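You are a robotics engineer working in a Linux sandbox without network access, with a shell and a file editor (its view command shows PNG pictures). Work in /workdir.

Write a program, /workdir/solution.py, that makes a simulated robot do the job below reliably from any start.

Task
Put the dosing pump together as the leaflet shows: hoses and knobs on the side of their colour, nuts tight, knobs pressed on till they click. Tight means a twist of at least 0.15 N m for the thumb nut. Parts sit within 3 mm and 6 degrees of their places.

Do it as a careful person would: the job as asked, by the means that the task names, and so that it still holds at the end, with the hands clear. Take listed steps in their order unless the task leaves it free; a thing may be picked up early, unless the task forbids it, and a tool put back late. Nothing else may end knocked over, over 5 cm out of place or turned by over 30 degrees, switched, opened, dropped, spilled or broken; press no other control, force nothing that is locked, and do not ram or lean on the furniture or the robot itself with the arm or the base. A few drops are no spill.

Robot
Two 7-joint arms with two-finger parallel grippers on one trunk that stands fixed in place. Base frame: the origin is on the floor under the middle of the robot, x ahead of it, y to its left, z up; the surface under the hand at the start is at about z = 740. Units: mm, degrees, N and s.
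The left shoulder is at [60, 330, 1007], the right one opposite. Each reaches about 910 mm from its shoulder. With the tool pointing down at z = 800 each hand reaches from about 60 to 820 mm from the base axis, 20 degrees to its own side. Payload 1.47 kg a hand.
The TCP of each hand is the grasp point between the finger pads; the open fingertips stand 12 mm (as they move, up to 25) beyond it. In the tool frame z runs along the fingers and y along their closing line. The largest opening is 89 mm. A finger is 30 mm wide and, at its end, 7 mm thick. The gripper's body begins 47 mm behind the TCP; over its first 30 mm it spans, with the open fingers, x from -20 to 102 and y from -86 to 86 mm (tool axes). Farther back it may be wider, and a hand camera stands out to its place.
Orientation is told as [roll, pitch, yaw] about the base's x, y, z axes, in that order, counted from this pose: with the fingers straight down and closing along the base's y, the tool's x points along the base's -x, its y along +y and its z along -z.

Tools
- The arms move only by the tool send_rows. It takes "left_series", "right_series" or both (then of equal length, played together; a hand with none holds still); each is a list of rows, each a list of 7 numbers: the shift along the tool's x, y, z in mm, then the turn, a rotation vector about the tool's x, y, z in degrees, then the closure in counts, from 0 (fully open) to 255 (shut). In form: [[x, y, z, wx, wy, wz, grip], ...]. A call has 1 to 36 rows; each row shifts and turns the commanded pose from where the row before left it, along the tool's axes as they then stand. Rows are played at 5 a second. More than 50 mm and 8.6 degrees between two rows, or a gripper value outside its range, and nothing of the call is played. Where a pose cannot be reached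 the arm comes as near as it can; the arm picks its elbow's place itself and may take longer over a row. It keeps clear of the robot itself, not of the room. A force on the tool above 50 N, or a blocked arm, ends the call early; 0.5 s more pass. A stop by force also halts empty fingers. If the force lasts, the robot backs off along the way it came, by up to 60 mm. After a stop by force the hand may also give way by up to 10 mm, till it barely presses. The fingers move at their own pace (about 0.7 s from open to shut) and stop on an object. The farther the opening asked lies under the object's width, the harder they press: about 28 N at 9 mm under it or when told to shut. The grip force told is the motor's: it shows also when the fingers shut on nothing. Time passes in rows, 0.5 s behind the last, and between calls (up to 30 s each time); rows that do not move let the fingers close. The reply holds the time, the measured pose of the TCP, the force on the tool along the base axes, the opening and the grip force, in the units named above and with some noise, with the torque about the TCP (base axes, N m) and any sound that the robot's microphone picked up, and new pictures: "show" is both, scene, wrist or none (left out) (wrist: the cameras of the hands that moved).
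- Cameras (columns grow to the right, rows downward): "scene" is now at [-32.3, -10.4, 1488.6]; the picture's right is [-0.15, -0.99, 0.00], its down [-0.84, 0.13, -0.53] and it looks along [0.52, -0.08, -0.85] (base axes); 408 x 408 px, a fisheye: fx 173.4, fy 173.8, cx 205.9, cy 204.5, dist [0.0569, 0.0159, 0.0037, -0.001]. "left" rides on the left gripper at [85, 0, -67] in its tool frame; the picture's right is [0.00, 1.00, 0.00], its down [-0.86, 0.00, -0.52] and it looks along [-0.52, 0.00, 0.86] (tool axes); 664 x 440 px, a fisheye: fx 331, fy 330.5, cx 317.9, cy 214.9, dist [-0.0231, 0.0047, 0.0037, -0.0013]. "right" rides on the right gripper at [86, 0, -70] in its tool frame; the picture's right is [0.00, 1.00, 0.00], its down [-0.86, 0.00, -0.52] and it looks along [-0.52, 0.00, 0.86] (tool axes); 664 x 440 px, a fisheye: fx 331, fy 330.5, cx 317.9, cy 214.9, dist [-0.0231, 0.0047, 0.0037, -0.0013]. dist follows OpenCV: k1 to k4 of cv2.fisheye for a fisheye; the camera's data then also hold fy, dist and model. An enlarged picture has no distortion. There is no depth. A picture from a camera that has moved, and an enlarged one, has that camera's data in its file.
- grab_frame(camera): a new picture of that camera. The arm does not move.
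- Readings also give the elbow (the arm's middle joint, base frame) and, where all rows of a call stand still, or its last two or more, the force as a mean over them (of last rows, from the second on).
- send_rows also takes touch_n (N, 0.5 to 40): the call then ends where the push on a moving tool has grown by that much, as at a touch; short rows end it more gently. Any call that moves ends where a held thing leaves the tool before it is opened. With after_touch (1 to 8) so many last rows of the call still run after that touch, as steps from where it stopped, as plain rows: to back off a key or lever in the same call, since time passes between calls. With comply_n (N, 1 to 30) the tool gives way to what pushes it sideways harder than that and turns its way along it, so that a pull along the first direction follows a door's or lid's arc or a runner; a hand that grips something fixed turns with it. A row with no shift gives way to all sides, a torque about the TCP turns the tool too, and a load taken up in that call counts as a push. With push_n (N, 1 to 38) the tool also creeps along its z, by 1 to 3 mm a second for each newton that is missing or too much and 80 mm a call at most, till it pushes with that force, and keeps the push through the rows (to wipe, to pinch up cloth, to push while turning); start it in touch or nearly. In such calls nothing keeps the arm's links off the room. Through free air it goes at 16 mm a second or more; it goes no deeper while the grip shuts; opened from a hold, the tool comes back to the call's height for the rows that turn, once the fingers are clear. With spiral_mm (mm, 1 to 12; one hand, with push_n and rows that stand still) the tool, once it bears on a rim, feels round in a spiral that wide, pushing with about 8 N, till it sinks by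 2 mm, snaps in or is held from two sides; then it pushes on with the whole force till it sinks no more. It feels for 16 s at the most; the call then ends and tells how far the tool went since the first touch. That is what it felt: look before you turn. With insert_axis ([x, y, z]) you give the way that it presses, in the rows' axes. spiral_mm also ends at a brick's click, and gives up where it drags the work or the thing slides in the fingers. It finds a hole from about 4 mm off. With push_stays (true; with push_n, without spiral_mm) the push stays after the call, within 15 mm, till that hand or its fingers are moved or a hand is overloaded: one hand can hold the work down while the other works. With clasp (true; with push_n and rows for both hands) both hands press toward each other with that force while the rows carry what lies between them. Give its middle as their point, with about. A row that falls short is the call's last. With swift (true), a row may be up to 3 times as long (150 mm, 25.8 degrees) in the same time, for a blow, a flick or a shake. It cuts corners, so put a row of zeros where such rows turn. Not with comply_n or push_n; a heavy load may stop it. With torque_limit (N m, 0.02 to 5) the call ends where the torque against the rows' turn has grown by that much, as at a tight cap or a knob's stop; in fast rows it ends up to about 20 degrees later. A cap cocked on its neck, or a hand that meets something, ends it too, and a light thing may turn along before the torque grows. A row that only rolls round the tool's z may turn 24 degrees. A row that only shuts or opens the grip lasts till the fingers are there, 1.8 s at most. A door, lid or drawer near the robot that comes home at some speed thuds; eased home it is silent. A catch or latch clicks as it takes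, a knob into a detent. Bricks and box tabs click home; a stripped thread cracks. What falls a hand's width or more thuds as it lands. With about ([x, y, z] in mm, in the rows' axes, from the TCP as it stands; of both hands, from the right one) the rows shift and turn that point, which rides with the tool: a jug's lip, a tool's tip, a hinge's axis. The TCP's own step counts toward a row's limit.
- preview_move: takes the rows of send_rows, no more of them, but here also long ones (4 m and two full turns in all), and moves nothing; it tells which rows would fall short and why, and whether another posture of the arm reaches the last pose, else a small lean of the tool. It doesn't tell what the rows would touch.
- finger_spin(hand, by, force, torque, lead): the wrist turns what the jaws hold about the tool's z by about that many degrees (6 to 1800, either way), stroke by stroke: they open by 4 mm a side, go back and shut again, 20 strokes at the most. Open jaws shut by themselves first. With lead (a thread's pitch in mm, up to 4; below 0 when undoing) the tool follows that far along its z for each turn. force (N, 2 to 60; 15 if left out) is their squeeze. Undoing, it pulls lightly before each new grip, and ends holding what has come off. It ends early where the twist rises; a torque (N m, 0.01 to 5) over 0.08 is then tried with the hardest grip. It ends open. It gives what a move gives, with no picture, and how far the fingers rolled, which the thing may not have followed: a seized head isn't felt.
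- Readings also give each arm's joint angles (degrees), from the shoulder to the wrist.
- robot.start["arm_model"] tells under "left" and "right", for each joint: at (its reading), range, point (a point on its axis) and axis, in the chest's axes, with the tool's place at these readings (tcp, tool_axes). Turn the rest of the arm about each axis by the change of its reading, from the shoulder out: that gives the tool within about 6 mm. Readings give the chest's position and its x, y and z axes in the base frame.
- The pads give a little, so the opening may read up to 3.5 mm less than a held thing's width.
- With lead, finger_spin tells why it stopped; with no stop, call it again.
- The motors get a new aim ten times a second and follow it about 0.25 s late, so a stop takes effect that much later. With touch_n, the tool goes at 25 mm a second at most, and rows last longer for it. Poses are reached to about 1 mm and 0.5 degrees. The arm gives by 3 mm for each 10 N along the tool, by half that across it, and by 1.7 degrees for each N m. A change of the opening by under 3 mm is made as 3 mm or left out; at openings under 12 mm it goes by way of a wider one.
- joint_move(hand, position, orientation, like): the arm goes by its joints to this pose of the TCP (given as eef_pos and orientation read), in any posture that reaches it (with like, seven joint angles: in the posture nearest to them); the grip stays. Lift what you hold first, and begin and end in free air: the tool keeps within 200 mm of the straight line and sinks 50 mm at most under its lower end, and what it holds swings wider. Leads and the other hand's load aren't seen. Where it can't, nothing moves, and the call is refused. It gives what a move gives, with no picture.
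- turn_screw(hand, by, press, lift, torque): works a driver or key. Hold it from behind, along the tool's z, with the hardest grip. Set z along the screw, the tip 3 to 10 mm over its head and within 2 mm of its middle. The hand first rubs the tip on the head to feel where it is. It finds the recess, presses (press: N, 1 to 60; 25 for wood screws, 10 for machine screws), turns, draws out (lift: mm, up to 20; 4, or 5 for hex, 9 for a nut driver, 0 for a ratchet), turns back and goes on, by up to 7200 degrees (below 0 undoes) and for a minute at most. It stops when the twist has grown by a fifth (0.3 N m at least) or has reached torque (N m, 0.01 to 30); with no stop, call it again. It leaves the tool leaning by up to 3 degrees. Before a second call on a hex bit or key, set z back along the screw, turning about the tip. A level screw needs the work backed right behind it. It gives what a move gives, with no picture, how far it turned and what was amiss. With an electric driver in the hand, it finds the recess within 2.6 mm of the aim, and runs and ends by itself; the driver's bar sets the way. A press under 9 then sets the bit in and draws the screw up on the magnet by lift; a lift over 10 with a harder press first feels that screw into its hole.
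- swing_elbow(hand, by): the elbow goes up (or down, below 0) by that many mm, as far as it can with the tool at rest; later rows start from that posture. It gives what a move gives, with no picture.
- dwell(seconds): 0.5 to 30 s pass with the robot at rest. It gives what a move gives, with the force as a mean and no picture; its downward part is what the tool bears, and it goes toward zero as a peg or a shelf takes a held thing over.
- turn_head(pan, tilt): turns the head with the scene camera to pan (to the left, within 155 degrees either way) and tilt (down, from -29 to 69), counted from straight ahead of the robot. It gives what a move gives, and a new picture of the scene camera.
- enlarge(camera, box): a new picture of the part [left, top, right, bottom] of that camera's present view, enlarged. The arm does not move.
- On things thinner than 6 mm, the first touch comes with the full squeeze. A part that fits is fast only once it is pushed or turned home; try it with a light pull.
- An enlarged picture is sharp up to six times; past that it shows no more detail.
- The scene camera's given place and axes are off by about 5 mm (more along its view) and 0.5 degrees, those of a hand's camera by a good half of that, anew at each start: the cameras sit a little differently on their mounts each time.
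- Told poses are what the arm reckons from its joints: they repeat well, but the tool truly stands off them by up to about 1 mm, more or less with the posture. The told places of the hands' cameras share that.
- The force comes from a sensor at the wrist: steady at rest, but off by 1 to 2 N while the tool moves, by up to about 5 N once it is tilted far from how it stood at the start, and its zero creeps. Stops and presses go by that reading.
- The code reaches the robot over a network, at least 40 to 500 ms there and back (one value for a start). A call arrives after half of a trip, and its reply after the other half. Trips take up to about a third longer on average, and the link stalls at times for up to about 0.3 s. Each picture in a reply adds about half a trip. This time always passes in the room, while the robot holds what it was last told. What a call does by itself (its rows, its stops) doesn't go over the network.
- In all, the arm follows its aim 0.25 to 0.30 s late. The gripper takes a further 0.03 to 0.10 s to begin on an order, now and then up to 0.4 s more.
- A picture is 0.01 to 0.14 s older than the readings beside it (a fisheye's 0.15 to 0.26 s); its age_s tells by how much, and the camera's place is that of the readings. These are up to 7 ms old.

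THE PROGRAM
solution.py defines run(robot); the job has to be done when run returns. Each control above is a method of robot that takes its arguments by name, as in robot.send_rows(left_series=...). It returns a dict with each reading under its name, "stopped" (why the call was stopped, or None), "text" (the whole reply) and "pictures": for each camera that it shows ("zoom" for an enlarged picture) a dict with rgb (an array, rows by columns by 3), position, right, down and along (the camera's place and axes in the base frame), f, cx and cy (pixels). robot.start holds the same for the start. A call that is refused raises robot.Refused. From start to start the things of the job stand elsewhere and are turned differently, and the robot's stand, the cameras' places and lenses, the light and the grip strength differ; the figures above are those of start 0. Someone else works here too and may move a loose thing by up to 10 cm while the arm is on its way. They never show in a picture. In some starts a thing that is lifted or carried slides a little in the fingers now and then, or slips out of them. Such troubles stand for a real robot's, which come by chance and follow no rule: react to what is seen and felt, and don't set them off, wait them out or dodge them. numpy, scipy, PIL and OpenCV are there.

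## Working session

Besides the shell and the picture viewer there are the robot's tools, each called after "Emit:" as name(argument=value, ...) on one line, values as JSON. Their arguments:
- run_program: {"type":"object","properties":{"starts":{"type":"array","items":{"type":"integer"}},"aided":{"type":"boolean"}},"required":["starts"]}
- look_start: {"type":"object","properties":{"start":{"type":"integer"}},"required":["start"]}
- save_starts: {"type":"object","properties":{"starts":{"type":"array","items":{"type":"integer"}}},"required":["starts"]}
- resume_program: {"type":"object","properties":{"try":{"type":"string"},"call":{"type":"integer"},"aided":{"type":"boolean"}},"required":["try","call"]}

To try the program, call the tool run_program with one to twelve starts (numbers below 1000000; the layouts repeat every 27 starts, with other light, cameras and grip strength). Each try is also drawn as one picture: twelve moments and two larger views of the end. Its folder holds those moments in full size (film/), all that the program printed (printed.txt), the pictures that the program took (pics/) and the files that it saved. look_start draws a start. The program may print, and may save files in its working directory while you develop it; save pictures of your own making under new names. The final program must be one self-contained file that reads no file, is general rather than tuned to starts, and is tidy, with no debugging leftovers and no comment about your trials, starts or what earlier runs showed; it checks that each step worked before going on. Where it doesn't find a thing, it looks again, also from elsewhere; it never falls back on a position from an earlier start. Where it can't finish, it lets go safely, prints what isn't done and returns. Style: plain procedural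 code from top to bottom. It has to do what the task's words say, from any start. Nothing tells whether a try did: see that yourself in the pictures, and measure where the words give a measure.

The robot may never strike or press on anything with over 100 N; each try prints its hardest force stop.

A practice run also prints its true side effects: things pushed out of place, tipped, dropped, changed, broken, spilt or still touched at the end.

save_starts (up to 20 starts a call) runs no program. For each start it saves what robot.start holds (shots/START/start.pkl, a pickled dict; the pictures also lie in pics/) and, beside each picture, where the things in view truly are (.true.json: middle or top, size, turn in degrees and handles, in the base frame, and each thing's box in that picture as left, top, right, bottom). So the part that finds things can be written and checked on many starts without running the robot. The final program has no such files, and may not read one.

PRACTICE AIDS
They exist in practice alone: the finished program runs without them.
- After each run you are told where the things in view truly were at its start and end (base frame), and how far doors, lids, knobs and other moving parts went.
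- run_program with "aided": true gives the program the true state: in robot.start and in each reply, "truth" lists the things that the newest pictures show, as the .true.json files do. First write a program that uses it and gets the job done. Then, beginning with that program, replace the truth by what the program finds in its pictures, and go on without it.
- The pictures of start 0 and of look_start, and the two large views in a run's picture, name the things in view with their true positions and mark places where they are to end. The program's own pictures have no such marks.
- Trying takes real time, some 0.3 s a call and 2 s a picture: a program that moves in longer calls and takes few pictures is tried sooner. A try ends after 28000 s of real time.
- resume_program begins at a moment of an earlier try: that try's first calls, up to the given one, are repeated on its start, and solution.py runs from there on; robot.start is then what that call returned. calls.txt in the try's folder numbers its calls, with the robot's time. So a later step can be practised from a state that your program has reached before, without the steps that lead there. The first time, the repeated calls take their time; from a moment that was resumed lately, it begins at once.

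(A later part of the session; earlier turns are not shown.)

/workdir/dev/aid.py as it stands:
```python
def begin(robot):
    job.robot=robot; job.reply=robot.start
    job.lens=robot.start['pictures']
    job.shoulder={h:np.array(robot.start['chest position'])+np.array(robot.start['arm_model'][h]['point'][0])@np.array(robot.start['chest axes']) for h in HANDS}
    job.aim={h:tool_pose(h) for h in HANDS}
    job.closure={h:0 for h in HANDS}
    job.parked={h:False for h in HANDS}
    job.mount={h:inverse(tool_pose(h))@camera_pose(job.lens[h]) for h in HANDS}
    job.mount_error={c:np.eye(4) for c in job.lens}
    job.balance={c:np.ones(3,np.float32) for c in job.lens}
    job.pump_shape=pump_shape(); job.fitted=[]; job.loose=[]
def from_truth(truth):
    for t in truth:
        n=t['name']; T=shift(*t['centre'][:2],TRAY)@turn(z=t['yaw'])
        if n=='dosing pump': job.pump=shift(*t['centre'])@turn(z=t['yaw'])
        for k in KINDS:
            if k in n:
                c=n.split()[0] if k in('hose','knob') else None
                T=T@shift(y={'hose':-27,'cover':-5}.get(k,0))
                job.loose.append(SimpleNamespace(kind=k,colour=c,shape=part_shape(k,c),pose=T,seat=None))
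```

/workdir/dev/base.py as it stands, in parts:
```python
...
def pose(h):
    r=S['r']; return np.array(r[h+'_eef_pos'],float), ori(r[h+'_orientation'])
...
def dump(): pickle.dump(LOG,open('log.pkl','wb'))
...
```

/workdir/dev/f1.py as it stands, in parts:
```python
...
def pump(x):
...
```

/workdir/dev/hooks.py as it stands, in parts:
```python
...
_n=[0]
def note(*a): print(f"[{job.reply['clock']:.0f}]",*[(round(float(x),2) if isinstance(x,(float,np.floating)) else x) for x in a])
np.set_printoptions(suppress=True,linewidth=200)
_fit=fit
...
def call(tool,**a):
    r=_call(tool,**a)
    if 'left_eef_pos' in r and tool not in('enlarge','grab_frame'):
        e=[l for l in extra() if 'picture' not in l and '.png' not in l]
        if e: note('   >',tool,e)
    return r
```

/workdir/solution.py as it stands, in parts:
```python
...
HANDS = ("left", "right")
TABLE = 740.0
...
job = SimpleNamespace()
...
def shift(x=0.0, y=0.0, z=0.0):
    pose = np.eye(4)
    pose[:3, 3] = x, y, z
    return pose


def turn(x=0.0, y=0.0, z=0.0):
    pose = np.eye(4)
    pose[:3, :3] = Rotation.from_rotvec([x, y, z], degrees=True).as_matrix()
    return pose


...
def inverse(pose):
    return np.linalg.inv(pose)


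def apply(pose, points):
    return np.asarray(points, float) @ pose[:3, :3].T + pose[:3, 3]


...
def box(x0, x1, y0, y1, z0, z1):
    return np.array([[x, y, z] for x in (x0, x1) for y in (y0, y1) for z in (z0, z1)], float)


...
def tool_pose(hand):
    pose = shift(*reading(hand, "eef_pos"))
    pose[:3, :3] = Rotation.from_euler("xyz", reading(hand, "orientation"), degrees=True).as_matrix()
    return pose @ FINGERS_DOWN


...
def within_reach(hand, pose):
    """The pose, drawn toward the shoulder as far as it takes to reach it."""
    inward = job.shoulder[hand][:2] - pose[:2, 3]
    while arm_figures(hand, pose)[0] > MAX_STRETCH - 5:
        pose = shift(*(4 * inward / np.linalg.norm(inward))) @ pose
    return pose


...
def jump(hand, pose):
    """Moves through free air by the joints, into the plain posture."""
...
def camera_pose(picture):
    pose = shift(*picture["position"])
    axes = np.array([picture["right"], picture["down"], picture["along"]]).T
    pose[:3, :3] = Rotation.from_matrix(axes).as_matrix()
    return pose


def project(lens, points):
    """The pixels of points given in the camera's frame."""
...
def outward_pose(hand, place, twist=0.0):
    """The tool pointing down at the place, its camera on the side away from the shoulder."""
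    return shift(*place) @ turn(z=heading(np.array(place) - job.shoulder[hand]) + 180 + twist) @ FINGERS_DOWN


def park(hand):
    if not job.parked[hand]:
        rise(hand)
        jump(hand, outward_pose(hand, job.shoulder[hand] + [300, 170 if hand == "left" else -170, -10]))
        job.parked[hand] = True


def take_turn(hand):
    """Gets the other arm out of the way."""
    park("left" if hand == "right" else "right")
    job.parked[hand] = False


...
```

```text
truly, at the start (base frame, mm): dosing pump middle [510.0, -88.0, 792.0], turned -82.0 degrees; pump rotor middle [519.0, 126.0, 756.0], turned -92.0 degrees; pump roller middle [501.0, 192.0, 753.0], turned -92.0 degrees; pump roller middle [551.0, 191.0, 753.0], turned -92.0 degrees; yellow pump hose middle [637.0, 138.0, 755.0], turned -92.0 degrees; pump cover middle [643.0, 253.0, 765.0], turned -92.0 degrees; pump rotor middle [510.0, -309.0, 756.0], turned -85.0 degrees; pump roller middle [496.0, -375.0, 753.0], turned -85.0 degrees; pump roller middle [546.0, -371.0, 753.0], turned -85.0 degrees; blue pump hose middle [628.0, -312.0, 755.0], turned -85.0 degrees; pump cover middle [642.0, -427.0, 765.0], turned -85.0 degrees; thumb nut middle [508.0, 242.0, 750.0], turned -92.0 degrees; yellow speed knob middle [544.0, 291.0, 753.0], turned -92.0 degrees; thumb nut middle [506.0, -425.0, 750.0], turned -85.0 degrees; blue speed knob middle [546.0, -471.0, 753.0], turned -85.0 degrees; brown rinse aid tray middle [582.0, -377.0, 746.0], turned -85.0 degrees
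truly, at the end (base frame, mm): dosing pump middle [510.0, -88.0, 792.0], turned -82.0 degrees; pump rotor middle [519.0, 127.0, 756.0], turned -92.0 degrees; pump roller middle [501.0, 192.0, 753.0], turned -87.0 degrees; pump roller middle [551.0, 191.0, 753.0], turned -87.0 degrees; yellow pump hose middle [637.0, 138.0, 755.0], turned -92.0 degrees; pump cover middle [643.0, 252.0, 765.0], turned -92.0 degrees; pump rotor middle [768.0, -272.0, 752.0], turned -21.0 degrees; pump roller middle [564.0, -414.0, 753.0], turned -87.0 degrees; pump roller middle [546.0, -371.0, 753.0], turned -79.0 degrees; blue pump hose middle [629.0, -313.0, 755.0], turned -85.0 degrees; pump cover middle [639.0, -427.0, 765.0], turned -81.0 degrees; thumb nut middle [508.0, 242.0, 750.0], turned -88.0 degrees; yellow speed knob middle [545.0, 291.0, 753.0], turned -90.0 degrees; thumb nut middle [506.0, -424.0, 750.0], turned -81.0 degrees; blue speed knob middle [546.0, -471.0, 753.0], turned -84.0 degrees; brown rinse aid tray middle [582.0, -377.0, 746.0], turned -85.0 degrees
0]    grip [ 5. -1. 35.] yaw -79 tilt 0 open 19.6 at [642.0, -427.0, 765.0]
[342]    up [ 6. -1. 35.] yaw -79 tilt 0 open 19.6 at [642.0, -427.0, 878.0]
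[346]    over [ 4. -1. 36.] yaw -79 tilt 0 open 19.6 at [552.0, -142.0, 878.0]
[350]    hover [ 4. -1. 36.] yaw -79 tilt 0 open 19.6 at [552.0, -142.0, 878.0]
[354]    back [ 5. -1. 36.] yaw -79 tilt 0 open 19.6 at [642.0, -427.0, 877.0]
[357]    down [ 5. -1. 36.] yaw -79 tilt 0 open 19.6 at [642.0, -427.0, 768.0]
[361] == nut left [508. 242. 744.]
[377]    grip [-0. -0. 21.] yaw -79 tilt 0 open 24.4 at [508.0, 242.0, 751.0]
[380]    up [ 0.  0. 21.] yaw -79 tilt 0 open 24.4 at [508.0, 242.0, 864.0]
[384]    over [-1.  0. 22.] yaw -79 tilt 0 open 24.4 at [531.0, -24.0, 863.0]
[388]    hover [-0. -0. 22.] yaw -79 tilt 0 open 24.4 at [531.0, -24.0, 863.0]
[391]    back [-0. -0. 21.] yaw -79 tilt 0 open 24.4 at [507.0, 242.0, 864.0]
[394]    down [-1.  0. 21.] yaw -79 tilt 0 open 24.4 at [507.0, 242.0, 754.0]
[398] == nut right [ 506. -425.  744.]
[414]    grip [-0. -0. 21.] yaw -79 tilt 0 open 24.4 at [506.0, -425.0, 751.0]
[417]    up [-0.  0. 22.] yaw -79 tilt 0 open 24.4 at [505.0, -425.0, 863.0]
[421]    over [-1.  0. 22.] yaw -79 tilt 0 open 24.4 at [547.0, -143.0, 863.0]
[425]    hover [-1. -1. 21.] yaw -79 tilt 0 open 24.4 at [547.0, -143.0, 863.0]
[429]    back [ 0.  0. 22.] yaw -79 tilt 0 open 24.4 at [506.0, -425.0, 863.0]
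[432]    down [-1.  0. 22.] yaw -78 tilt 0 open 24.4 at [506.0, -425.0, 753.0]
[436] == knob left [544. 291. 744.]
[452]    grip [ 0. -0. 21.] yaw -80 tilt 0 open 21.6 at [544.0, 291.0, 753.0]
[455]    up [ 1.  0. 21.] yaw -80 tilt 0 open 21.6 at [544.0, 291.0, 866.0]
[458]    over [-0.  2. 21.] yaw -80 tilt 0 open 21.6 at [531.0, -25.0, 866.0]
[462]    hover [ 0.  1. 21.] yaw -80 tilt 0 open 21.6 at [531.0, -25.0, 866.0]
[466]    back [ 1.  1. 22.] yaw -80 tilt 0 open 21.6 at [544.0, 291.0, 866.0]
[469]    down [-1. -0. 21.] yaw -80 tilt 0 open 21.6 at [544.0, 291.0, 756.0]
[473] == knob right [ 546. -471.  744.]
[489]    grip [ 0.  0. 21.] yaw -60 tilt 0 open 22.0 at [546.0, -471.0, 753.0]
[492]    up [-0. -0. 22.] yaw -60 tilt 0 open 22.0 at [546.0, -471.0, 866.0]
[496]    over [-1. -0. 21.] yaw -59 tilt 0 open 22.0 at [547.0, -143.0, 867.0]
[500]    hover [-1. -0. 21.] yaw -59 tilt 0 open 22.0 at [547.0, -143.0, 867.0]
[504]    back [-0.  0. 22.] yaw -59 tilt 0 open 22.0 at [546.0, -471.0, 866.0]
[507]    down [ 0.  0. 21.] yaw -59 tilt 0 open 22.0 at [546.0, -471.0, 756.0]

start 21: the program ran to its end; ended at 455 s after 333 calls; force stops 0; side effects: none; picture: runs/012_start21/film.png
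truly, at the start (base frame, mm): dosing pump middle [534.0, 53.0, 792.0], turned 174.0 degrees; pump rotor middle [528.0, 266.0, 756.0], turned -84.0 degrees; pump roller middle [501.0, 328.0, 753.0], turned -84.0 degrees; pump roller middle [551.0, 334.0, 753.0], turned -84.0 degrees; yellow pump hose middle [643.0, 293.0, 755.0], turned -84.0 degrees; pump cover middle [634.0, 408.0, 765.0], turned -84.0 degrees; pump rotor middle [521.0, -162.0, 756.0], turned -91.0 degrees; pump roller middle [500.0, -227.0, 753.0], turned -91.0 degrees; pump roller middle [550.0, -228.0, 753.0], turned -91.0 degrees; blue pump hose middle [638.0, -180.0, 755.0], turned -91.0 degrees; pump cover middle [638.0, -295.0, 765.0], turned -91.0 degrees; thumb nut middle [501.0, 378.0, 750.0], turned -84.0 degrees; yellow speed knob middle [531.0, 432.0, 753.0], turned -84.0 degrees; thumb nut middle [504.0, -277.0, 750.0], turned -91.0 degrees; blue speed knob middle [538.0, -328.0, 753.0], turned -91.0 degrees; brown detergent tray middle [585.0, 347.0, 746.0], turned -84.0 degrees
truly, at the end (base frame, mm): dosing pump middle [534.0, 53.0, 792.0], turned 174.0 degrees; pump rotor middle [529.0, 267.0, 756.0], turned -84.0 degrees; pump roller middle [502.0, 328.0, 753.0], turned -81.0 degrees; pump roller middle [551.0, 334.0, 753.0], turned -80.0 degrees; yellow pump hose middle [643.0, 293.0, 755.0], turned -84.0 degrees; pump cover middle [634.0, 408.0, 765.0], turned -83.0 degrees; pump rotor middle [520.0, -163.0, 756.0], turned -91.0 degrees; pump roller middle [500.0, -227.0, 753.0], turned -95.0 degrees; pump roller middle [550.0, -228.0, 753.0], turned -95.0 degrees; blue pump hose middle [639.0, -180.0, 755.0], turned -91.0 degrees; pump cover middle [637.0, -296.0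, 765.0], turned -92.0 degrees; thumb nut middle [501.0, 378.0, 750.0], turned -86.0 degrees; yellow speed knob middle [530.0, 432.0, 753.0], turned -86.0 degrees; thumb nut middle [504.0, -276.0, 750.0], turned -94.0 degrees; blue speed knob middle [537.0, -328.0, 753.0], turned -93.0 degrees; brown rinse aid tray middle [585.0, -239.0, 746.0], turned -91.0 degrees
.  5. 35.] yaw -160 tilt 0 open 19.6 at [638.0, -295.0, 765.0]
[306]    up [ 1.  5. 35.] yaw -160 tilt 0 open 19.6 at [637.0, -295.0, 878.0]
[310]    over [ 1.  4. 35.] yaw -160 tilt 0 open 19.6 at [589.0, 13.0, 878.0]
[313]    hover [ 1.  5. 35.] yaw -160 tilt 0 open 19.6 at [589.0, 12.0, 878.0]
[317]    back [ 2.  5. 35.] yaw -161 tilt 0 open 19.6 at [638.0, -295.0, 878.0]
[319]    down [ 1.  3. 36.] yaw -161 tilt 0 open 19.6 at [637.0, -295.0, 768.0]
[323] == nut left [501. 378. 744.]
[338]    grip [ 0.  0. 21.] yaw -100 tilt 0 open 24.4 at [501.0, 378.0, 751.0]
[340]    up [ 0.  0. 22.] yaw -100 tilt 0 open 24.4 at [501.0, 378.0, 863.0]
[344]    over [ 0.  1. 21.] yaw -100 tilt 1 open 24.4 at [591.0, 17.0, 863.0]
[347]    hover [ 1.  0. 22.] yaw -100 tilt 1 open 24.4 at [591.0, 16.0, 863.0]
[351]    back [ 0. -0. 21.] yaw -100 tilt 0 open 24.4 at [501.0, 378.0, 863.0]
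[354]    down [-0. -0. 22.] yaw -100 tilt 0 open 24.4 at [501.0, 378.0, 753.0]
[357] == nut right [ 504. -277.  744.]
[370]    grip [-0. -0. 21.] yaw -101 tilt 0 open 24.4 at [504.0, -277.0, 751.0]
[372]    up [-0. -0. 22.] yaw -101 tilt 0 open 24.4 at [503.0, -277.0, 863.0]
[376]    over [-1. -0. 21.] yaw -101 tilt 0 open 24.4 at [590.0, 17.0, 864.0]
[379]    hover [-1. -1. 21.] yaw -101 tilt 0 open 24.4 at [589.0, 17.0, 864.0]
[382]    back [-0. -1. 22.] yaw -101 tilt 0 open 24.4 at [503.0, -277.0, 863.0]
[385]    down [-0. -1. 22.] yaw -101 tilt 0 open 24.4 at [504.0, -276.0, 753.0]
[388] == knob left [531. 432. 744.]
[402]    grip [ 0. -0. 21.] yaw -100 tilt 0 open 21.6 at [531.0, 432.0, 753.0]
[404]    up [ 0.  1. 21.] yaw -100 tilt 0 open 21.6 at [531.0, 431.0, 866.0]
[408]    over [-0.  0. 21.] yaw -100 tilt 0 open 21.6 at [590.0, 17.0, 866.0]
[412]    hover [-0.  0. 21.] yaw -100 tilt 0 open 21.6 at [590.0, 17.0, 866.0]
[416]    back [-1. -0. 21.] yaw -100 tilt 0 open 21.6 at [530.0, 432.0, 866.0]
[418]    down [-1. -0. 21.] yaw -100 tilt 0 open 21.6 at [530.0, 432.0, 756.0]
[422] == knob right [ 538. -328.  744.]
[434]    grip [-2. -0. 21.] yaw -100 tilt 0 open 21.6 at [537.0, -328.0, 753.0]
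[437]    up [-1. -0. 20.] yaw -100 tilt 0 open 21.6 at [537.0, -328.0, 867.0]
[441]    over [-2.  0. 21.] yaw -101 tilt 0 open 21.6 at [589.0, 16.0, 866.0]
[444]    hover [-2. -0. 20.] yaw -101 tilt 0 open 21.6 at [589.0, 16.0, 866.0]
[448]    back [-1. -0. 21.] yaw -101 tilt 0 open 21.6 at [537.0, -328.0, 866.0]
[450]    down [-1.  0. 21.] yaw -101 tilt 0 open 21.6 at [537.0, -329.0, 756.0]

start 24: the program ran to its end; ended at 501 s after 335 calls; force stops 0; side effects: none; picture: runs/012_start24/film.png
truly, at the start (base frame, mm): dosing pump middle [565.0, 2.0, 792.0], turned 27.0 degrees; pump rotor middle [578.0, 228.0, 756.0], turned -84.0 degrees; pump roller middle [551.0, 291.0, 753.0], turned -84.0 degrees; pump roller middle [601.0, 296.0, 753.0], turned -84.0 degrees; yellow pump hose middle [693.0, 256.0, 755.0], turned -84.0 degrees; pump cover middle [683.0, 371.0, 765.0], turned -84.0 degrees; pump rotor middle [565.0, -215.0, 756.0], turned -85.0 degrees; pump roller middle [551.0, -281.0, 753.0], turned -85.0 degrees; pump roller middle [601.0, -276.0, 753.0], turned -85.0 degrees; blue pump hose middle [683.0, -218.0, 755.0], turned -85.0 degrees; pump cover middle [697.0, -333.0, 765.0], turned -85.0 degrees; thumb nut middle [550.0, 341.0, 750.0], turned -84.0 degrees; yellow speed knob middle [580.0, 394.0, 753.0], turned -84.0 degrees; thumb nut middle [561.0, -331.0, 750.0], turned -85.0 degrees; blue speed knob middle [600.0, -377.0, 753.0], turned -85.0 degrees; brown rinse aid tray middle [637.0, -283.0, 746.0], turned -85.0 degrees
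truly, at the end (base frame, mm): dosing pump middle [565.0, 2.0, 792.0], turned 27.0 degrees; pump rotor middle [579.0, 228.0, 756.0], turned -84.0 degrees; pump roller middle [551.0, 292.0, 753.0], turned -74.0 degrees; pump roller middle [600.0, 296.0, 753.0], turned -64.0 degrees; yellow pump hose middle [693.0, 256.0, 755.0], turned -84.0 degrees; pump cover middle [684.0, 371.0, 765.0], turned -83.0 degrees; pump rotor middle [565.0, -214.0, 756.0], turned -85.0 degrees; pump roller middle [551.0, -281.0, 753.0], turned -108.0 degrees; pump roller middle [600.0, -276.0, 753.0], turned -96.0 degrees; blue pump hose middle [683.0, -219.0, 755.0], turned -85.0 degrees; pump cover middle [695.0, -333.0, 765.0], turned -86.0 degrees; thumb nut middle [550.0, 342.0, 750.0], turned -81.0 degrees; yellow speed knob middle [580.0, 395.0, 753.0], turned -85.0 degrees; thumb nut middle [560.0, -331.0, 750.0], turned -79.0 degrees; blue speed knob middle [600.0, -378.0, 753.0], turned -83.0 degrees; brown rinse aid tray middle [637.0, -283.0, 746.0], turned -85.0 degrees
92. -333.  744.]
[334]    grip [ 2. -3. 35.] yaw -40 tilt 0 open 19.5 at [696.0, -333.0, 765.0]
[337]    up [ 3. -3. 35.] yaw -40 tilt 0 open 19.5 at [696.0, -333.0, 878.0]
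[341]    over [ 3. -4. 35.] yaw -40 tilt 0 open 19.5 at [496.0, 5.0, 878.0]
[344]    hover [ 2. -3. 35.] yaw -39 tilt 0 open 19.5 at [496.0, 5.0, 878.0]
[349]    back [ 3. -4. 35.] yaw -39 tilt 0 open 19.5 at [696.0, -333.0, 878.0]
[352]    down [ 2. -3. 36.] yaw -39 tilt 0 open 19.5 at [696.0, -333.0, 768.0]
[356] == nut left [550. 341. 744.]
[372]    grip [-0.  0. 21.] yaw -79 tilt 0 open 24.4 at [550.0, 341.0, 751.0]
[374]    up [ 1. -0. 21.] yaw -79 tilt 0 open 24.4 at [551.0, 341.0, 864.0]
[378]    over [ 1. -1. 20.] yaw -79 tilt 0 open 24.4 at [499.0, 2.0, 864.0]
[382]    hover [ 1. -1. 20.] yaw -80 tilt 0 open 24.4 at [499.0, 2.0, 864.0]
[385]    back [ 0. -0. 22.] yaw -80 tilt 0 open 24.4 at [550.0, 341.0, 863.0]
[388]    down [ 0.  0. 21.] yaw -80 tilt 0 open 24.4 at [550.0, 341.0, 754.0]
[392] == nut right [ 561. -331.  744.]
[408]    grip [ 1.  1. 21.] yaw -78 tilt 0 open 24.4 at [561.0, -332.0, 751.0]
[410]    up [ 0.  1. 20.] yaw -76 tilt 1 open 24.4 at [561.0, -331.0, 866.0]
[414]    over [ 0. -1. 20.] yaw -77 tilt 1 open 24.4 at [498.0, 2.0, 866.0]
[417]    hover [-0.  0. 19.] yaw -77 tilt 1 open 24.4 at [498.0, 1.0, 866.0]
[421]    back [ 0. -1. 20.] yaw -76 tilt 1 open 24.4 at [561.0, -331.0, 865.0]
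[424]    down [ 0.  0. 20.] yaw -76 tilt 1 open 24.4 at [561.0, -331.0, 755.0]
[428] == knob left [580. 394. 744.]
[443]    grip [-0.  0. 21.] yaw -100 tilt 0 open 21.6 at [580.0, 394.0, 753.0]
[445]    up [ 1.  0. 21.] yaw -100 tilt 0 open 21.6 at [580.0, 394.0, 866.0]
[449]    over [-1.  0. 21.] yaw -100 tilt 0 open 21.6 at [497.0, 2.0, 866.0]
[453]    hover [ 0. -0. 21.] yaw -100 tilt 0 open 21.6 at [498.0, 2.0, 866.0]
[457]    back [-0.  0. 21.] yaw -100 tilt 0 open 21.6 at [579.0, 394.0, 866.0]
[460]    down [-0.  0. 22.] yaw -100 tilt 0 open 21.6 at [580.0, 394.0, 756.0]
[464] == knob right [ 600. -377.  744.]
[479]    grip [-0. -0. 22.] yaw -79 tilt 0 open 21.6 at [600.0, -377.0, 753.0]
[482]    up [ 1.  1. 21.] yaw -79 tilt 0 open 21.6 at [600.0, -378.0, 866.0]
[486]    over [-1.  0. 21.] yaw -79 tilt 0 open 21.6 at [498.0, 1.0, 866.0]
[490]    hover [-0.  1. 21.] yaw -79 tilt 0 open 21.6 at [498.0, 1.0, 866.0]
[494]    back [ 0.  0. 18.] yaw -76 tilt 0 open 21.6 at [600.0, -378.0, 870.0]
[497]    down [-0.  1. 17.] yaw -76 tilt 0 open 21.6 at [600.0, -378.0, 760.0]

start 31: the program ran to its end; ended at 481 s after 334 calls; force stops 0; side effects: none; picture: runs/012_start31/film.png
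truly, at the start (base frame, mm): dosing pump middle [540.0, -33.0, 792.0], turned 86.0 degrees; pump rotor middle [515.0, 170.0, 756.0], turned -90.0 degrees; pump roller middle [495.0, 235.0, 753.0], turned -90.0 degrees; pump roller middle [545.0, 235.0, 753.0], turned -90.0 degrees; yellow pump hose middle [632.0, 185.0, 755.0], turned -90.0 degrees; pump cover middle [635.0, 300.0, 765.0], turned -90.0 degrees; pump rotor middle [515.0, -250.0, 756.0], turned -90.0 degrees; pump roller middle [495.0, -315.0, 753.0], turned -90.0 degrees; pump roller middle [545.0, -315.0, 753.0], turned -90.0 degrees; blue pump hose middle [632.0, -265.0, 755.0], turned -90.0 degrees; pump cover middle [635.0, -380.0, 765.0], turned -90.0 degrees; thumb nut middle [500.0, 285.0, 750.0], turned -90.0 degrees; yellow speed knob middle [535.0, 335.0, 753.0], turned -90.0 degrees; thumb nut middle [500.0, -365.0, 750.0], turned -90.0 degrees; blue speed knob middle [535.0, -415.0, 753.0], turned -90.0 degrees; brown rinse aid tray middle [580.0, -325.0, 746.0], turned -90.0 degrees
truly, at the end (base frame, mm): dosing pump middle [540.0, -33.0, 792.0], turned 86.0 degrees; pump rotor middle [515.0, 170.0, 756.0], turned -91.0 degrees; pump roller middle [495.0, 235.0, 753.0], turned -75.0 degrees; pump roller middle [544.0, 235.0, 753.0], turned -85.0 degrees; yellow pump hose middle [721.0, 13.0, 751.0], turned -84.0 degrees; pump cover middle [724.0, 79.0, 765.0], turned -50.0 degrees; pump rotor middle [515.0, -250.0, 756.0], turned -90.0 degrees; pump roller middle [495.0, -315.0, 753.0], turned -95.0 degrees; pump roller middle [546.0, -315.0, 753.0], turned -95.0 degrees; blue pump hose middle [632.0, -264.0, 755.0], turned -90.0 degrees; pump cover middle [636.0, -380.0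, 765.0], turned -85.0 degrees; thumb nut middle [500.0, 285.0, 750.0], turned -87.0 degrees; yellow speed knob middle [535.0, 335.0, 753.0], turned -92.0 degrees; thumb nut middle [500.0, -365.0, 750.0], turned -86.0 degrees; blue speed knob middle [533.0, -416.0, 753.0], turned -88.0 degrees; brown rinse aid tray middle [580.0, -325.0, 746.0], turned -90.0 degrees
.]
[328]    grip [ 2. -5. 35.] yaw -20 tilt 0 open 19.6 at [635.0, -380.0, 765.0]
[330]    up [ 1. -5. 36.] yaw -20 tilt 0 open 19.6 at [635.0, -380.0, 878.0]
[336]    over [-0. -6. 38.] yaw -17 tilt 2 open 19.1 at [509.0, 27.0, 876.0]
[339]    hover [-0. -5. 38.] yaw -17 tilt 2 open 19.1 at [509.0, 27.0, 875.0]
[345]    back [ 0. -4. 39.] yaw -16 tilt 2 open 19.1 at [634.0, -379.0, 875.0]
[348]    down [ 1. -5. 42.] yaw -15 tilt 0 open 19.1 at [636.0, -380.0, 765.0]
[352] == nut left [500. 285. 744.]
[365]    grip [ 0.  0. 21.] yaw -80 tilt 0 open 24.4 at [500.0, 285.0, 751.0]
[367]    up [ 0.  0. 21.] yaw -80 tilt 0 open 24.4 at [500.0, 285.0, 864.0]
[370]    over [-0. -0. 20.] yaw -80 tilt 0 open 24.4 at [514.0, 29.0, 864.0]
[374]    hover [ 0. -0. 21.] yaw -80 tilt 0 open 24.4 at [514.0, 29.0, 864.0]
[377]    back [ 0. -0. 21.] yaw -80 tilt 0 open 24.4 at [500.0, 286.0, 864.0]
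[379]    down [-1.  1. 22.] yaw -80 tilt 0 open 24.4 at [500.0, 285.0, 754.0]
[383] == nut right [ 500. -365.  744.]
[396]    grip [ 0.  1. 21.] yaw -79 tilt 0 open 24.4 at [500.0, -366.0, 751.0]
[398]    up [ 1.  1. 22.] yaw -79 tilt 0 open 24.4 at [500.0, -366.0, 863.0]
[402]    over [-0.  1. 21.] yaw -79 tilt 0 open 24.4 at [506.0, -91.0, 864.0]
[405]    hover [ 0.  0. 21.] yaw -79 tilt 0 open 24.4 at [506.0, -91.0, 864.0]
[408]    back [-0.  0. 22.] yaw -79 tilt 0 open 24.4 at [500.0, -366.0, 863.0]
[411]    down [-0.  0. 22.] yaw -79 tilt 0 open 24.4 at [500.0, -366.0, 753.0]
[415] == knob left [535. 335. 744.]
[430]    grip [-0. -0. 21.] yaw -100 tilt 0 open 21.6 at [535.0, 335.0, 753.0]
[432]    up [ 0.  0. 22.] yaw -100 tilt 0 open 21.6 at [535.0, 335.0, 866.0]
[435]    over [-0.  0. 21.] yaw -100 tilt 0 open 21.6 at [514.0, 29.0, 866.0]
[439]    hover [-0.  0. 21.] yaw -100 tilt 0 open 21.6 at [514.0, 29.0, 866.0]
[442]    back [-1. -0. 21.] yaw -100 tilt 0 open 21.6 at [534.0, 335.0, 866.0]
[445]    down [-0. -0. 21.] yaw -100 tilt 0 open 21.6 at [535.0, 335.0, 756.0]
[449] == knob right [ 535. -415.  744.]
[462]    grip [ 0.  0. 21.] yaw -79 tilt 0 open 21.6 at [535.0, -416.0, 753.0]
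[464]    up [ 0.  0. 20.] yaw -79 tilt 0 open 21.6 at [535.0, -415.0, 867.0]
[468]    over [-1. -0. 21.] yaw -80 tilt 0 open 21.6 at [506.0, -91.0, 866.0]
[471]    hover [ 0.  1. 20.] yaw -80 tilt 0 open 21.6 at [506.0, -91.0, 867.0]
[474]    back [-0.  0. 21.] yaw -79 tilt 0 open 21.6 at [535.0, -416.0, 866.0]
[477]    down [-0.  1. 21.] yaw -79 tilt 0 open 21.6 at [535.0, -416.0, 756.0]

start 38: the program ran to its end; ended at 396 s after 319 calls; force stops 0; side effects: none; picture: runs/012_start38/film.png
truly, at the start (base frame, mm): dosing pump middle [499.0, -37.0, 792.0], turned -164.0 degrees; pump rotor middle [529.0, 159.0, 756.0], turned -80.0 degrees; pump roller middle [497.0, 219.0, 753.0], turned -80.0 degrees; pump roller middle [547.0, 228.0, 753.0], turned -80.0 degrees; yellow pump hose middle [641.0, 195.0, 755.0], turned -80.0 degrees; pump cover middle [624.0, 308.0, 765.0], turned -80.0 degrees; pump rotor middle [527.0, -244.0, 756.0], turned -99.0 degrees; pump roller middle [497.0, -305.0, 753.0], turned -99.0 degrees; pump roller middle [547.0, -313.0, 753.0], turned -99.0 degrees; blue pump hose middle [641.0, -277.0, 755.0], turned -99.0 degrees; pump cover middle [625.0, -391.0, 765.0], turned -99.0 degrees; thumb nut middle [493.0, 269.0, 750.0], turned -80.0 degrees; yellow speed knob middle [519.0, 325.0, 753.0], turned -80.0 degrees; thumb nut middle [494.0, -355.0, 750.0], turned -99.0 degrees; blue speed knob middle [521.0, -410.0, 753.0], turned -99.0 degrees; brown detergent tray middle [579.0, 244.0, 746.0], turned -80.0 degrees
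truly, at the end (base frame, mm): dosing pump middle [499.0, -37.0, 792.0], turned -164.0 degrees; pump rotor middle [528.0, 158.0, 756.0], turned -80.0 degrees; pump roller middle [586.0, 186.0, 753.0], turned -94.0 degrees; pump roller middle [547.0, 227.0, 753.0], turned -88.0 degrees; yellow pump hose middle [641.0, 195.0, 755.0], turned -80.0 degrees; pump cover middle [624.0, 309.0, 765.0], turned -81.0 degrees; pump rotor middle [526.0, -244.0, 756.0], turned -99.0 degrees; pump roller middle [497.0, -303.0, 753.0], turned -105.0 degrees; pump roller middle [547.0, -313.0, 753.0], turned -105.0 degrees; blue pump hose middle [640.0, -277.0, 755.0], turned -99.0 degrees; pump cover middle [624.0, -390.0, 765.0], turned -98.0 degrees; thumb nut middle [493.0, 269.0, 750.0], turned -76.0 degrees; yellow speed knob middle [519.0, 324.0, 753.0], turned -77.0 degrees; thumb nut middle [495.0, -354.0, 750.0], turned -104.0 degrees; blue speed knob middle [521.0, -409.0, 753.0], turned -97.0 degrees; brown rinse aid tray middle [580.0, -328.0, 746.0], turned -99.0 degrees
grip [ 4.  3. 35.] yaw -140 tilt 0 open 19.6 at [625.0, -390.0, 765.0]
[259]    up [ 4.  3. 35.] yaw -140 tilt 0 open 19.6 at [624.0, -390.0, 878.0]
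[263]    over [ 2.  3. 35.] yaw -140 tilt 0 open 19.6 at [566.0, -53.0, 878.0]
[266]    hover [ 3.  4. 35.] yaw -140 tilt 0 open 19.6 at [566.0, -54.0, 878.0]
[269]    back [ 3.  3. 35.] yaw -140 tilt 0 open 19.6 at [624.0, -390.0, 878.0]
[272]    down [ 3.  3. 36.] yaw -140 tilt 0 open 19.6 at [625.0, -390.0, 768.0]
[275] == nut left [493. 269. 744.]
[288]    grip [-1. -0. 21.] yaw -79 tilt 0 open 24.4 at [492.0, 269.0, 751.0]
[290]    up [-0. -0. 22.] yaw -79 tilt 0 open 24.4 at [492.0, 269.0, 863.0]
[294]    over [-0. -1. 21.] yaw -79 tilt 0 open 24.4 at [450.0, -82.0, 863.0]
[296]    hover [-0.  0. 21.] yaw -79 tilt 0 open 24.4 at [449.0, -82.0, 863.0]
[300]    back [-1.  0. 22.] yaw -79 tilt 0 open 24.4 at [492.0, 269.0, 864.0]
[302]    down [-1. -0. 22.] yaw -79 tilt 0 open 24.4 at [493.0, 269.0, 753.0]
[306] == nut right [ 494. -355.  744.]
[318]    grip [-0. -1. 21.] yaw -101 tilt 0 open 24.4 at [494.0, -354.0, 751.0]
[320]    up [ 0. -1. 21.] yaw -101 tilt 0 open 24.4 at [494.0, -354.0, 864.0]
[323]    over [ 1. -1. 21.] yaw -101 tilt 0 open 24.4 at [450.0, -81.0, 864.0]
[326]    hover [ 0. -1. 21.] yaw -101 tilt 0 open 24.4 at [449.0, -81.0, 864.0]
[330]    back [-0. -1. 21.] yaw -101 tilt 0 open 24.4 at [494.0, -355.0, 864.0]
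[332]    down [ 1. -1. 21.] yaw -101 tilt 0 open 24.4 at [495.0, -354.0, 754.0]
[335] == knob left [519. 325. 744.]
[347]    grip [ 0. -0. 21.] yaw -79 tilt 0 open 21.6 at [519.0, 325.0, 753.0]
[350]    up [-0.  0. 21.] yaw -79 tilt 0 open 21.6 at [519.0, 325.0, 866.0]
[354]    over [ 0. -0. 21.] yaw -79 tilt 0 open 21.6 at [450.0, -83.0, 866.0]
[356]    hover [ 1. -0. 21.] yaw -79 tilt 0 open 21.6 at [450.0, -83.0, 866.0]
[360]    back [ 0. -1. 21.] yaw -79 tilt 0 open 21.6 at [519.0, 325.0, 866.0]
[363]    down [ 0.  0. 22.] yaw -79 tilt 0 open 21.6 at [519.0, 325.0, 755.0]
[366] == knob right [ 521. -410.  744.]
[378]    grip [ 0. -0. 21.] yaw -79 tilt 0 open 21.6 at [521.0, -410.0, 753.0]
[380]    up [ 1. -0. 21.] yaw -79 tilt 0 open 21.6 at [521.0, -410.0, 866.0]
[384]    over [ 0. -1. 21.] yaw -79 tilt 0 open 21.6 at [449.0, -81.0, 866.0]
[387]    hover [-0. -1. 21.] yaw -79 tilt 0 open 21.6 at [449.0, -82.0, 866.0]
[390]    back [ 0. -1. 21.] yaw -79 tilt 0 open 21.6 at [522.0, -409.0, 866.0]
[392]    down [-0. -1. 21.] yaw -79 tilt 0 open 21.6 at [521.0, -409.0, 756.0]
```

```bash
ls -la --time-style=full-iso /workdir/runs | grep 012
```

```text
drwxr-xr-x  4 agent agent 4096 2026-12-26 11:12:30.861037334 +0000 012_start0
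drwxr-xr-x  4 agent agent 4096 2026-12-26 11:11:17.933034258 +0000 012_start11
drwxr-xr-x  4 agent agent 4096 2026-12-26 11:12:21.757036950 +0000 012_start13
drwxr-xr-x  4 agent agent 4096 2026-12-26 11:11:51.281035664 +0000 012_start14
drwxr-xr-x  4 agent agent 4096 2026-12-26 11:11:33.113034898 +0000 012_start16
drwxr-xr-x  4 agent agent 4096 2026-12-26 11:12:52.373038241 +0000 012_start20
drwxr-xr-x  4 agent agent 4096 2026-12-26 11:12:12.813036572 +0000 012_start21
drwxr-xr-x  4 agent agent 4096 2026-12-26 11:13:08.521038922 +0000 012_start24
drwxr-xr-x  4 agent agent 4096 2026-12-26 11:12:23.217037011 +0000 012_start3
drwxr-xr-x  4 agent agent 4096 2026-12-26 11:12:54.257038320 +0000 012_start31
drwxr-xr-x  4 agent agent 4096 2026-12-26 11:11:21.229034397 +0000 012_start38
drwxr-xr-x  4 agent agent 4096 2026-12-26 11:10:27.777032142 +0000 012_start4
```

```bash
cd /workdir; cat > /tmp/ev.py <<'E'
import re,glob,numpy as np
for d in sorted(glob.glob('runs/012_start*'),key=lambda s:int(s.split('start')[1])):
    print('##',d); last=None; cur=''
    for l in open(d+'/printed.txt'):
        l=l.rstrip()
        if '==' in l: cur=l.split('== ')[1][:12]; last=None; continue
        if 'MOVED' in l: print(cur,l[:40]); continue
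        if '>' in l or 'skip' in l: print(cur,l[:110]); continue
        m=re.search(r'(\w+) \[([^\]]*)\] yaw (\S+) tilt (\S+)',l)
        if not m: print(cur,l); continue
        v=np.array([float(x) for x in m[2].split()]+[float(m[3]),float(m[4])])
        if last is not None:
            dv=v-last
            if np.abs(dv[:3]).max()>=3 or abs(dv[4])>=2 or (abs(dv[3])>=3 and cur[:4] in('roto','hose','cove')): print(cur,l.split()[0],m[1],dv,l[l.index('open'):] if 'LOST' in l else '')
        last=v
E
python3 /tmp/ev.py
```

```text
## runs/012_start0
hose left [6 [217] hover [  0.   0.   0. 360.   0.] 
hose left [6 [221] back [   0.    0.    0. -360.    0.] 
hose right [ [249] over [  0.  -1.   0. 360.   0.] 
hose right [ [255] back [  -1.    1.    0. -360.    0.] 
nut left [50 [340] MOVED at 25 [85. 27.  0.] {'name':
nut left [50 [351]    > send_rows ["stopped in row 3 (left hand): the force on the tool changed by as much as was asked; th
nut left [50 [354]    > send_rows ['stopped in row 1 (left hand): the held thing left the tool; the commanded pose is now t
nut left [50 [354] up [-1.  0.  6.  0.  0.] 
nut left [50 [361] LOST [  0.   0. 132.   0.   0.] open 87.6 at [585.0, 398.0, 750.0]
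## runs/012_start3
rotor right  [21] over [ -1.   0.   0. 360.   1.] 
rotor right  [26] back [  -0.   -1.    1. -360.    0.] 
rotor right  [50] back [   0.    0.    0. -360.    0.] 
hose left [6 [175]    > send_rows ['left hand out of reach, approached as far as the arm can: row 12 (row 12: joint 7 at it
hose left [6 [182]    > send_rows ['left hand out of reach, approached as far as the arm can: row 10 (row 10: the arm is st
hose left [6 [188]    > send_rows ['left hand out of reach, approached as far as the arm can: row 5 (row 5: the arm is stre
cover left [ [241]    > send_rows ['left hand out of reach, approached as far as the arm can: row 15 (row 15: joint 7 at it
cover left [ [248]    > send_rows ['left hand out of reach, approached as far as the arm can: row 9 (row 9: the arm is stre
cover left [ [249] down [ 0.  0. -1. -1.  4.] 
cover left [ [254]    > send_rows ['left hand out of reach, approached as far as the arm can: row 5 (row 5: the arm is stre
## runs/012_start4
rotor right  [25] back [  1.  -0.  -1. 360.   0.] 
rotor right  [27] down [   0.    1.    1. -360.    0.] 
hose left [6 [174]    > send_rows ['left hand out of reach, approached as far as the arm can: row 13 (row 13: joint 7 at it
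hose left [6 [180]    > send_rows ['left hand out of reach, approached as far as the arm can: row 12 (row 12: the arm is st
hose left [6 [180] back [-1. -2.  6.  0.  0.] 
hose left [6 [185]    > send_rows ['left hand out of reach, approached as far as the arm can: row 5 (row 5: the arm is stre
cover left [ [236]    > send_rows ['left hand out of reach, approached as far as the arm can: row 15 (row 15: joint 7 at it
cover left [ [241]    > send_rows ['left hand out of reach, approached as far as the arm can: row 10 (row 10: the arm is st
cover left [ [243] down [ 0.  0.  1. -1.  2.] 
cover left [ [246]    > send_rows ['left hand out of reach, approached as far as the arm can: row 5 (row 5: the arm is stre
## runs/012_start11
rotor right  [21] up [-0. -0.  3.  0.  0.] 
rotor right  [31] back [  -1.    0.    0. -360.    0.] 
rotor right  [54] hover [  0.   0.   0. 360.   0.] 
rotor right  [56] back [   1.    1.    0. -360.    0.] 
hose left [6 [187] up [   1.    0.    0. -360.    0.] 
hose left [6 [190] over [0. 1. 4. 0. 0.] 
hose left [6 [193] hover [  0.  -1.   0. 360.   0.] 
hose left [6 [196] back [   0.    1.    0. -360.    0.] 
hose right [ [220] over [ -0.   0.   1. 360.   0.] 
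hose right [ [226] back [  -1.    0.    5. -360.    1.] 
cover right  [285] back [-1.  0.  2.  3.  3.] 
## runs/012_start13
rotor right  [23] over [   1.    1.    1. -360.    1.] 
rotor right  [30] back [  0.  -1.   0. 360.   0.] 
rotor right  [32] down [  -1.    0.    1. -360.    0.] 
rotor right  [40] MOVED at 60 [19. -8.  0.] {'name': 
rotor right  [44] MOVED at 121 [18. -8.  0.] {'name':
rotor right  [59] over [  0.   1.   0. 360.   0.] 
rotor right  [65] back [  -0.   -0.   -1. -360.    1.] 
rotor right  [67] down [  0.  -1.   1. 360.   0.] 
hose left [6 [187] over [  -1.    0.    1. -360.    0.] 
hose left [6 [190] hover [  1.   0.   0. 360.   0.] 
hose left [6 [196] down [   0.   -1.    0. -360.    0.] 
hose right [ [216] over [ -1.   0.   1. 360.   0.] 
hose right [ [224] down [  -0.    0.    0. -360.    0.] 
## runs/012_start14
rotor right  [28] over [   0.    1.    1. -360.    0.] 
rotor right  [32] hover [  0.   0.   0. 360.   0.] 
rotor right  [36] back [  -1.   -1.    0. -360.    0.] 
rotor right  [62] over [   0.    0.    0. -360.    0.] 
roller left  [84] MOVED at 60 [50.  0.  0.] {'name': 
roller left  [115] skip roller
## runs/012_start16
rotor left [ [18] up [1. 0. 6. 0. 0.] 
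rotor right  [53] back [  -0.    0.    1. -360.    0.] 
hose left [6 [170] hover [  0.   0.   0. 360.   0.] 
hose left [6 [174] back [   1.    0.    0. -360.    0.] 
hose right [ [196] over [  0.  -1.   1. 360.   0.] 
hose right [ [202] back [   0.    1.   -1. -360.    0.] 
hose right [ [204] down [  0.   0.   1. 360.   0.] 
## runs/012_start20
rotor right  [66]    > send_rows ['right hand out of reach, approached as far as the arm can: row 15 (row 15: joint 7 at it
rotor right  [85]    > send_rows ['right hand out of reach, approached as far as the arm can: row 6 (row 6: joint 3, 5 at i
roller right [169] MOVED at 25 [50.  4.  0.] {'name':
roller right [207] skip roller
hose right [ [269] over [   0.    0.    0. -360.    0.] 
## runs/012_start21
rotor left [ [25] over [-0.  1.  6.  0. -1.] 
hose left [6 [210] hover [  1.  -1.   0. 360.   0.] 
hose left [6 [214] back [-1.  1.  3.  0.  0.] 
hose left [6 [217] down [   0.   -1.    0. -360.    0.] 
hose right [ [242] over [ -2.   1.   0. 360.   0.] 
hose right [ [252] down [   0.   -1.    0. -360.    0.] 
## runs/012_start24
rotor left [ [29] over [-1.  2.  3.  0.  0.] 
rotor right  [72] back [ 0. -0.  5. -1.  0.] 
knob right [ [494] back [ 0. -1. -3.  3.  0.] 
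## runs/012_start31
rotor right  [26] over [  0.  -2.   1. 360.   0.] 
rotor right  [32] back [   1.    0.    1. -360.    0.] 
rotor right  [55] over [  1.  -0.  -1. 360.   0.] 
rotor right  [62] back [   0.   -0.    0. -360.    0.] 
rotor right  [64] down [  0.   0.   0. 360.   0.] 
hose left [6 [217]    > send_rows ['left hand out of reach, approached as far as the arm can: row 13 (row 13: joint 7 at it
hose left [6 [217] over [-1.  1.  3.  0.  0.] 
hose left [6 [225]    > send_rows ['left hand out of reach, approached as far as the arm can: row 12 (row 12: the arm is st
hose left [6 [228] down [  0.  -1.   0. 360.   0.] 
hose left [6 [233]    > send_rows ['left hand out of reach, approached as far as the arm can: row 6 (row 6: joint 3, 5 at i
cover left [ [296]    > send_rows ['left hand out of reach, approached as far as the arm can: row 15 (row 15: joint 7 at it
cover left [ [303]    > send_rows ['left hand out of reach, approached as far as the arm can: row 10 (row 10: the arm is st
cover left [ [309]    > send_rows ['left hand out of reach, approached as far as the arm can: row 5 (row 5: the arm is stre
cover right  [336] over [-1. -1.  2.  3.  2.] 
cover right  [348] down [ 1. -1.  3.  1. -2.] 
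## runs/012_start38
rotor right  [23] over [  -1.    0.   -1. -360.    0.] 
rotor right  [26] hover [  0.   0.   0. 360.   0.] 
rotor right  [30] back [   1.    0.    0. -360.    0.] 
rotor right  [32] down [  1.   0.   0. 360.   0.] 
roller left  [70] MOVED at 25 [50.  9.  0.] {'name': 
roller left  [98] skip roller
hose left [6 [171] over [ -1.   0.  -1. 360.   0.] 
hose left [6 [178] back [   0.    0.    0. -360.    0.] 
hose right [ [208] back [   0.    1.   -1. -360.    0.] 
```

```bash
cd /workdir; python3 - <<'E'
s=open('dev/hooks.py').read()
s=s.replace('''def note(*a): print(f"[{job.reply['clock']:.0f}]",*[(round(float(x),2) if isinstance(x,(float,np.floating)) else x) for x in a])''',
'''def note(*a):
    with open('log.txt','a') as f: print(f"[{job.reply['clock']:.0f}]",*[(round(float(x),2) if isinstance(x,(float,np.floating)) else x) for x in a],file=f)''')
open('dev/hooks.py','w').write(s)
E
cat > dev/e9.py <<'E'
def survey_pose(hand,place,height=380):
    tool=outward_pose(hand,[*place,0])@turn(y=21)
    cam=(tool@job.mount[hand])[:3,3]
    return shift(*(np.array([*place,TABLE+height])-cam))@tool
def run(robot):
    begin(robot); from_truth(robot.start['truth'])
    out={'start':robot.start,'head':[],'wrist':[]}
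    for h in HANDS: park(h)
    r=call('turn_head',pan=0,tilt=45); pic=r['pictures']['scene']; out['scene']=pic; out['truth']=r['truth']
    for y in (-330,0,330):
        px=project(pic,apply(inverse(camera_pose(pic)),box(400,900,y-190,y+190,740,800)))
        c=(px.min(0)+px.max(0))/2; half=np.ptp(px,axis=0).max()/2
        out['head'].append(call('enlarge',camera='scene',box=[int(v) for v in (*(c-half),*(c+half))])['pictures']['zoom'])
    trays=[np.mean([p.pose[:2,3] for p in job.loose if (p.pose[1,3]>job.pump[1,3])==(h=='left')],axis=0) for h in HANDS]
    for h,place in (('left',trays[0]),('left',job.pump[:2,3]),('right',trays[1]),('right',job.pump[:2,3])):
        take_turn(h); jump(h,within_reach(h,survey_pose(h,place))); call('dwell',seconds=0.5)
        r=call('enlarge',camera=h,box=[112,0,552,440]); out['wrist'].append((h,r['pictures']['zoom'],tool_pose(h),r['truth']))
    pickle.dump(out,open('survey.pkl','wb'))
E
cat src/[a-y]_*.py dev/hooks.py dev/aid.py dev/e9.py > solution.py
```

```text
(no output)
```

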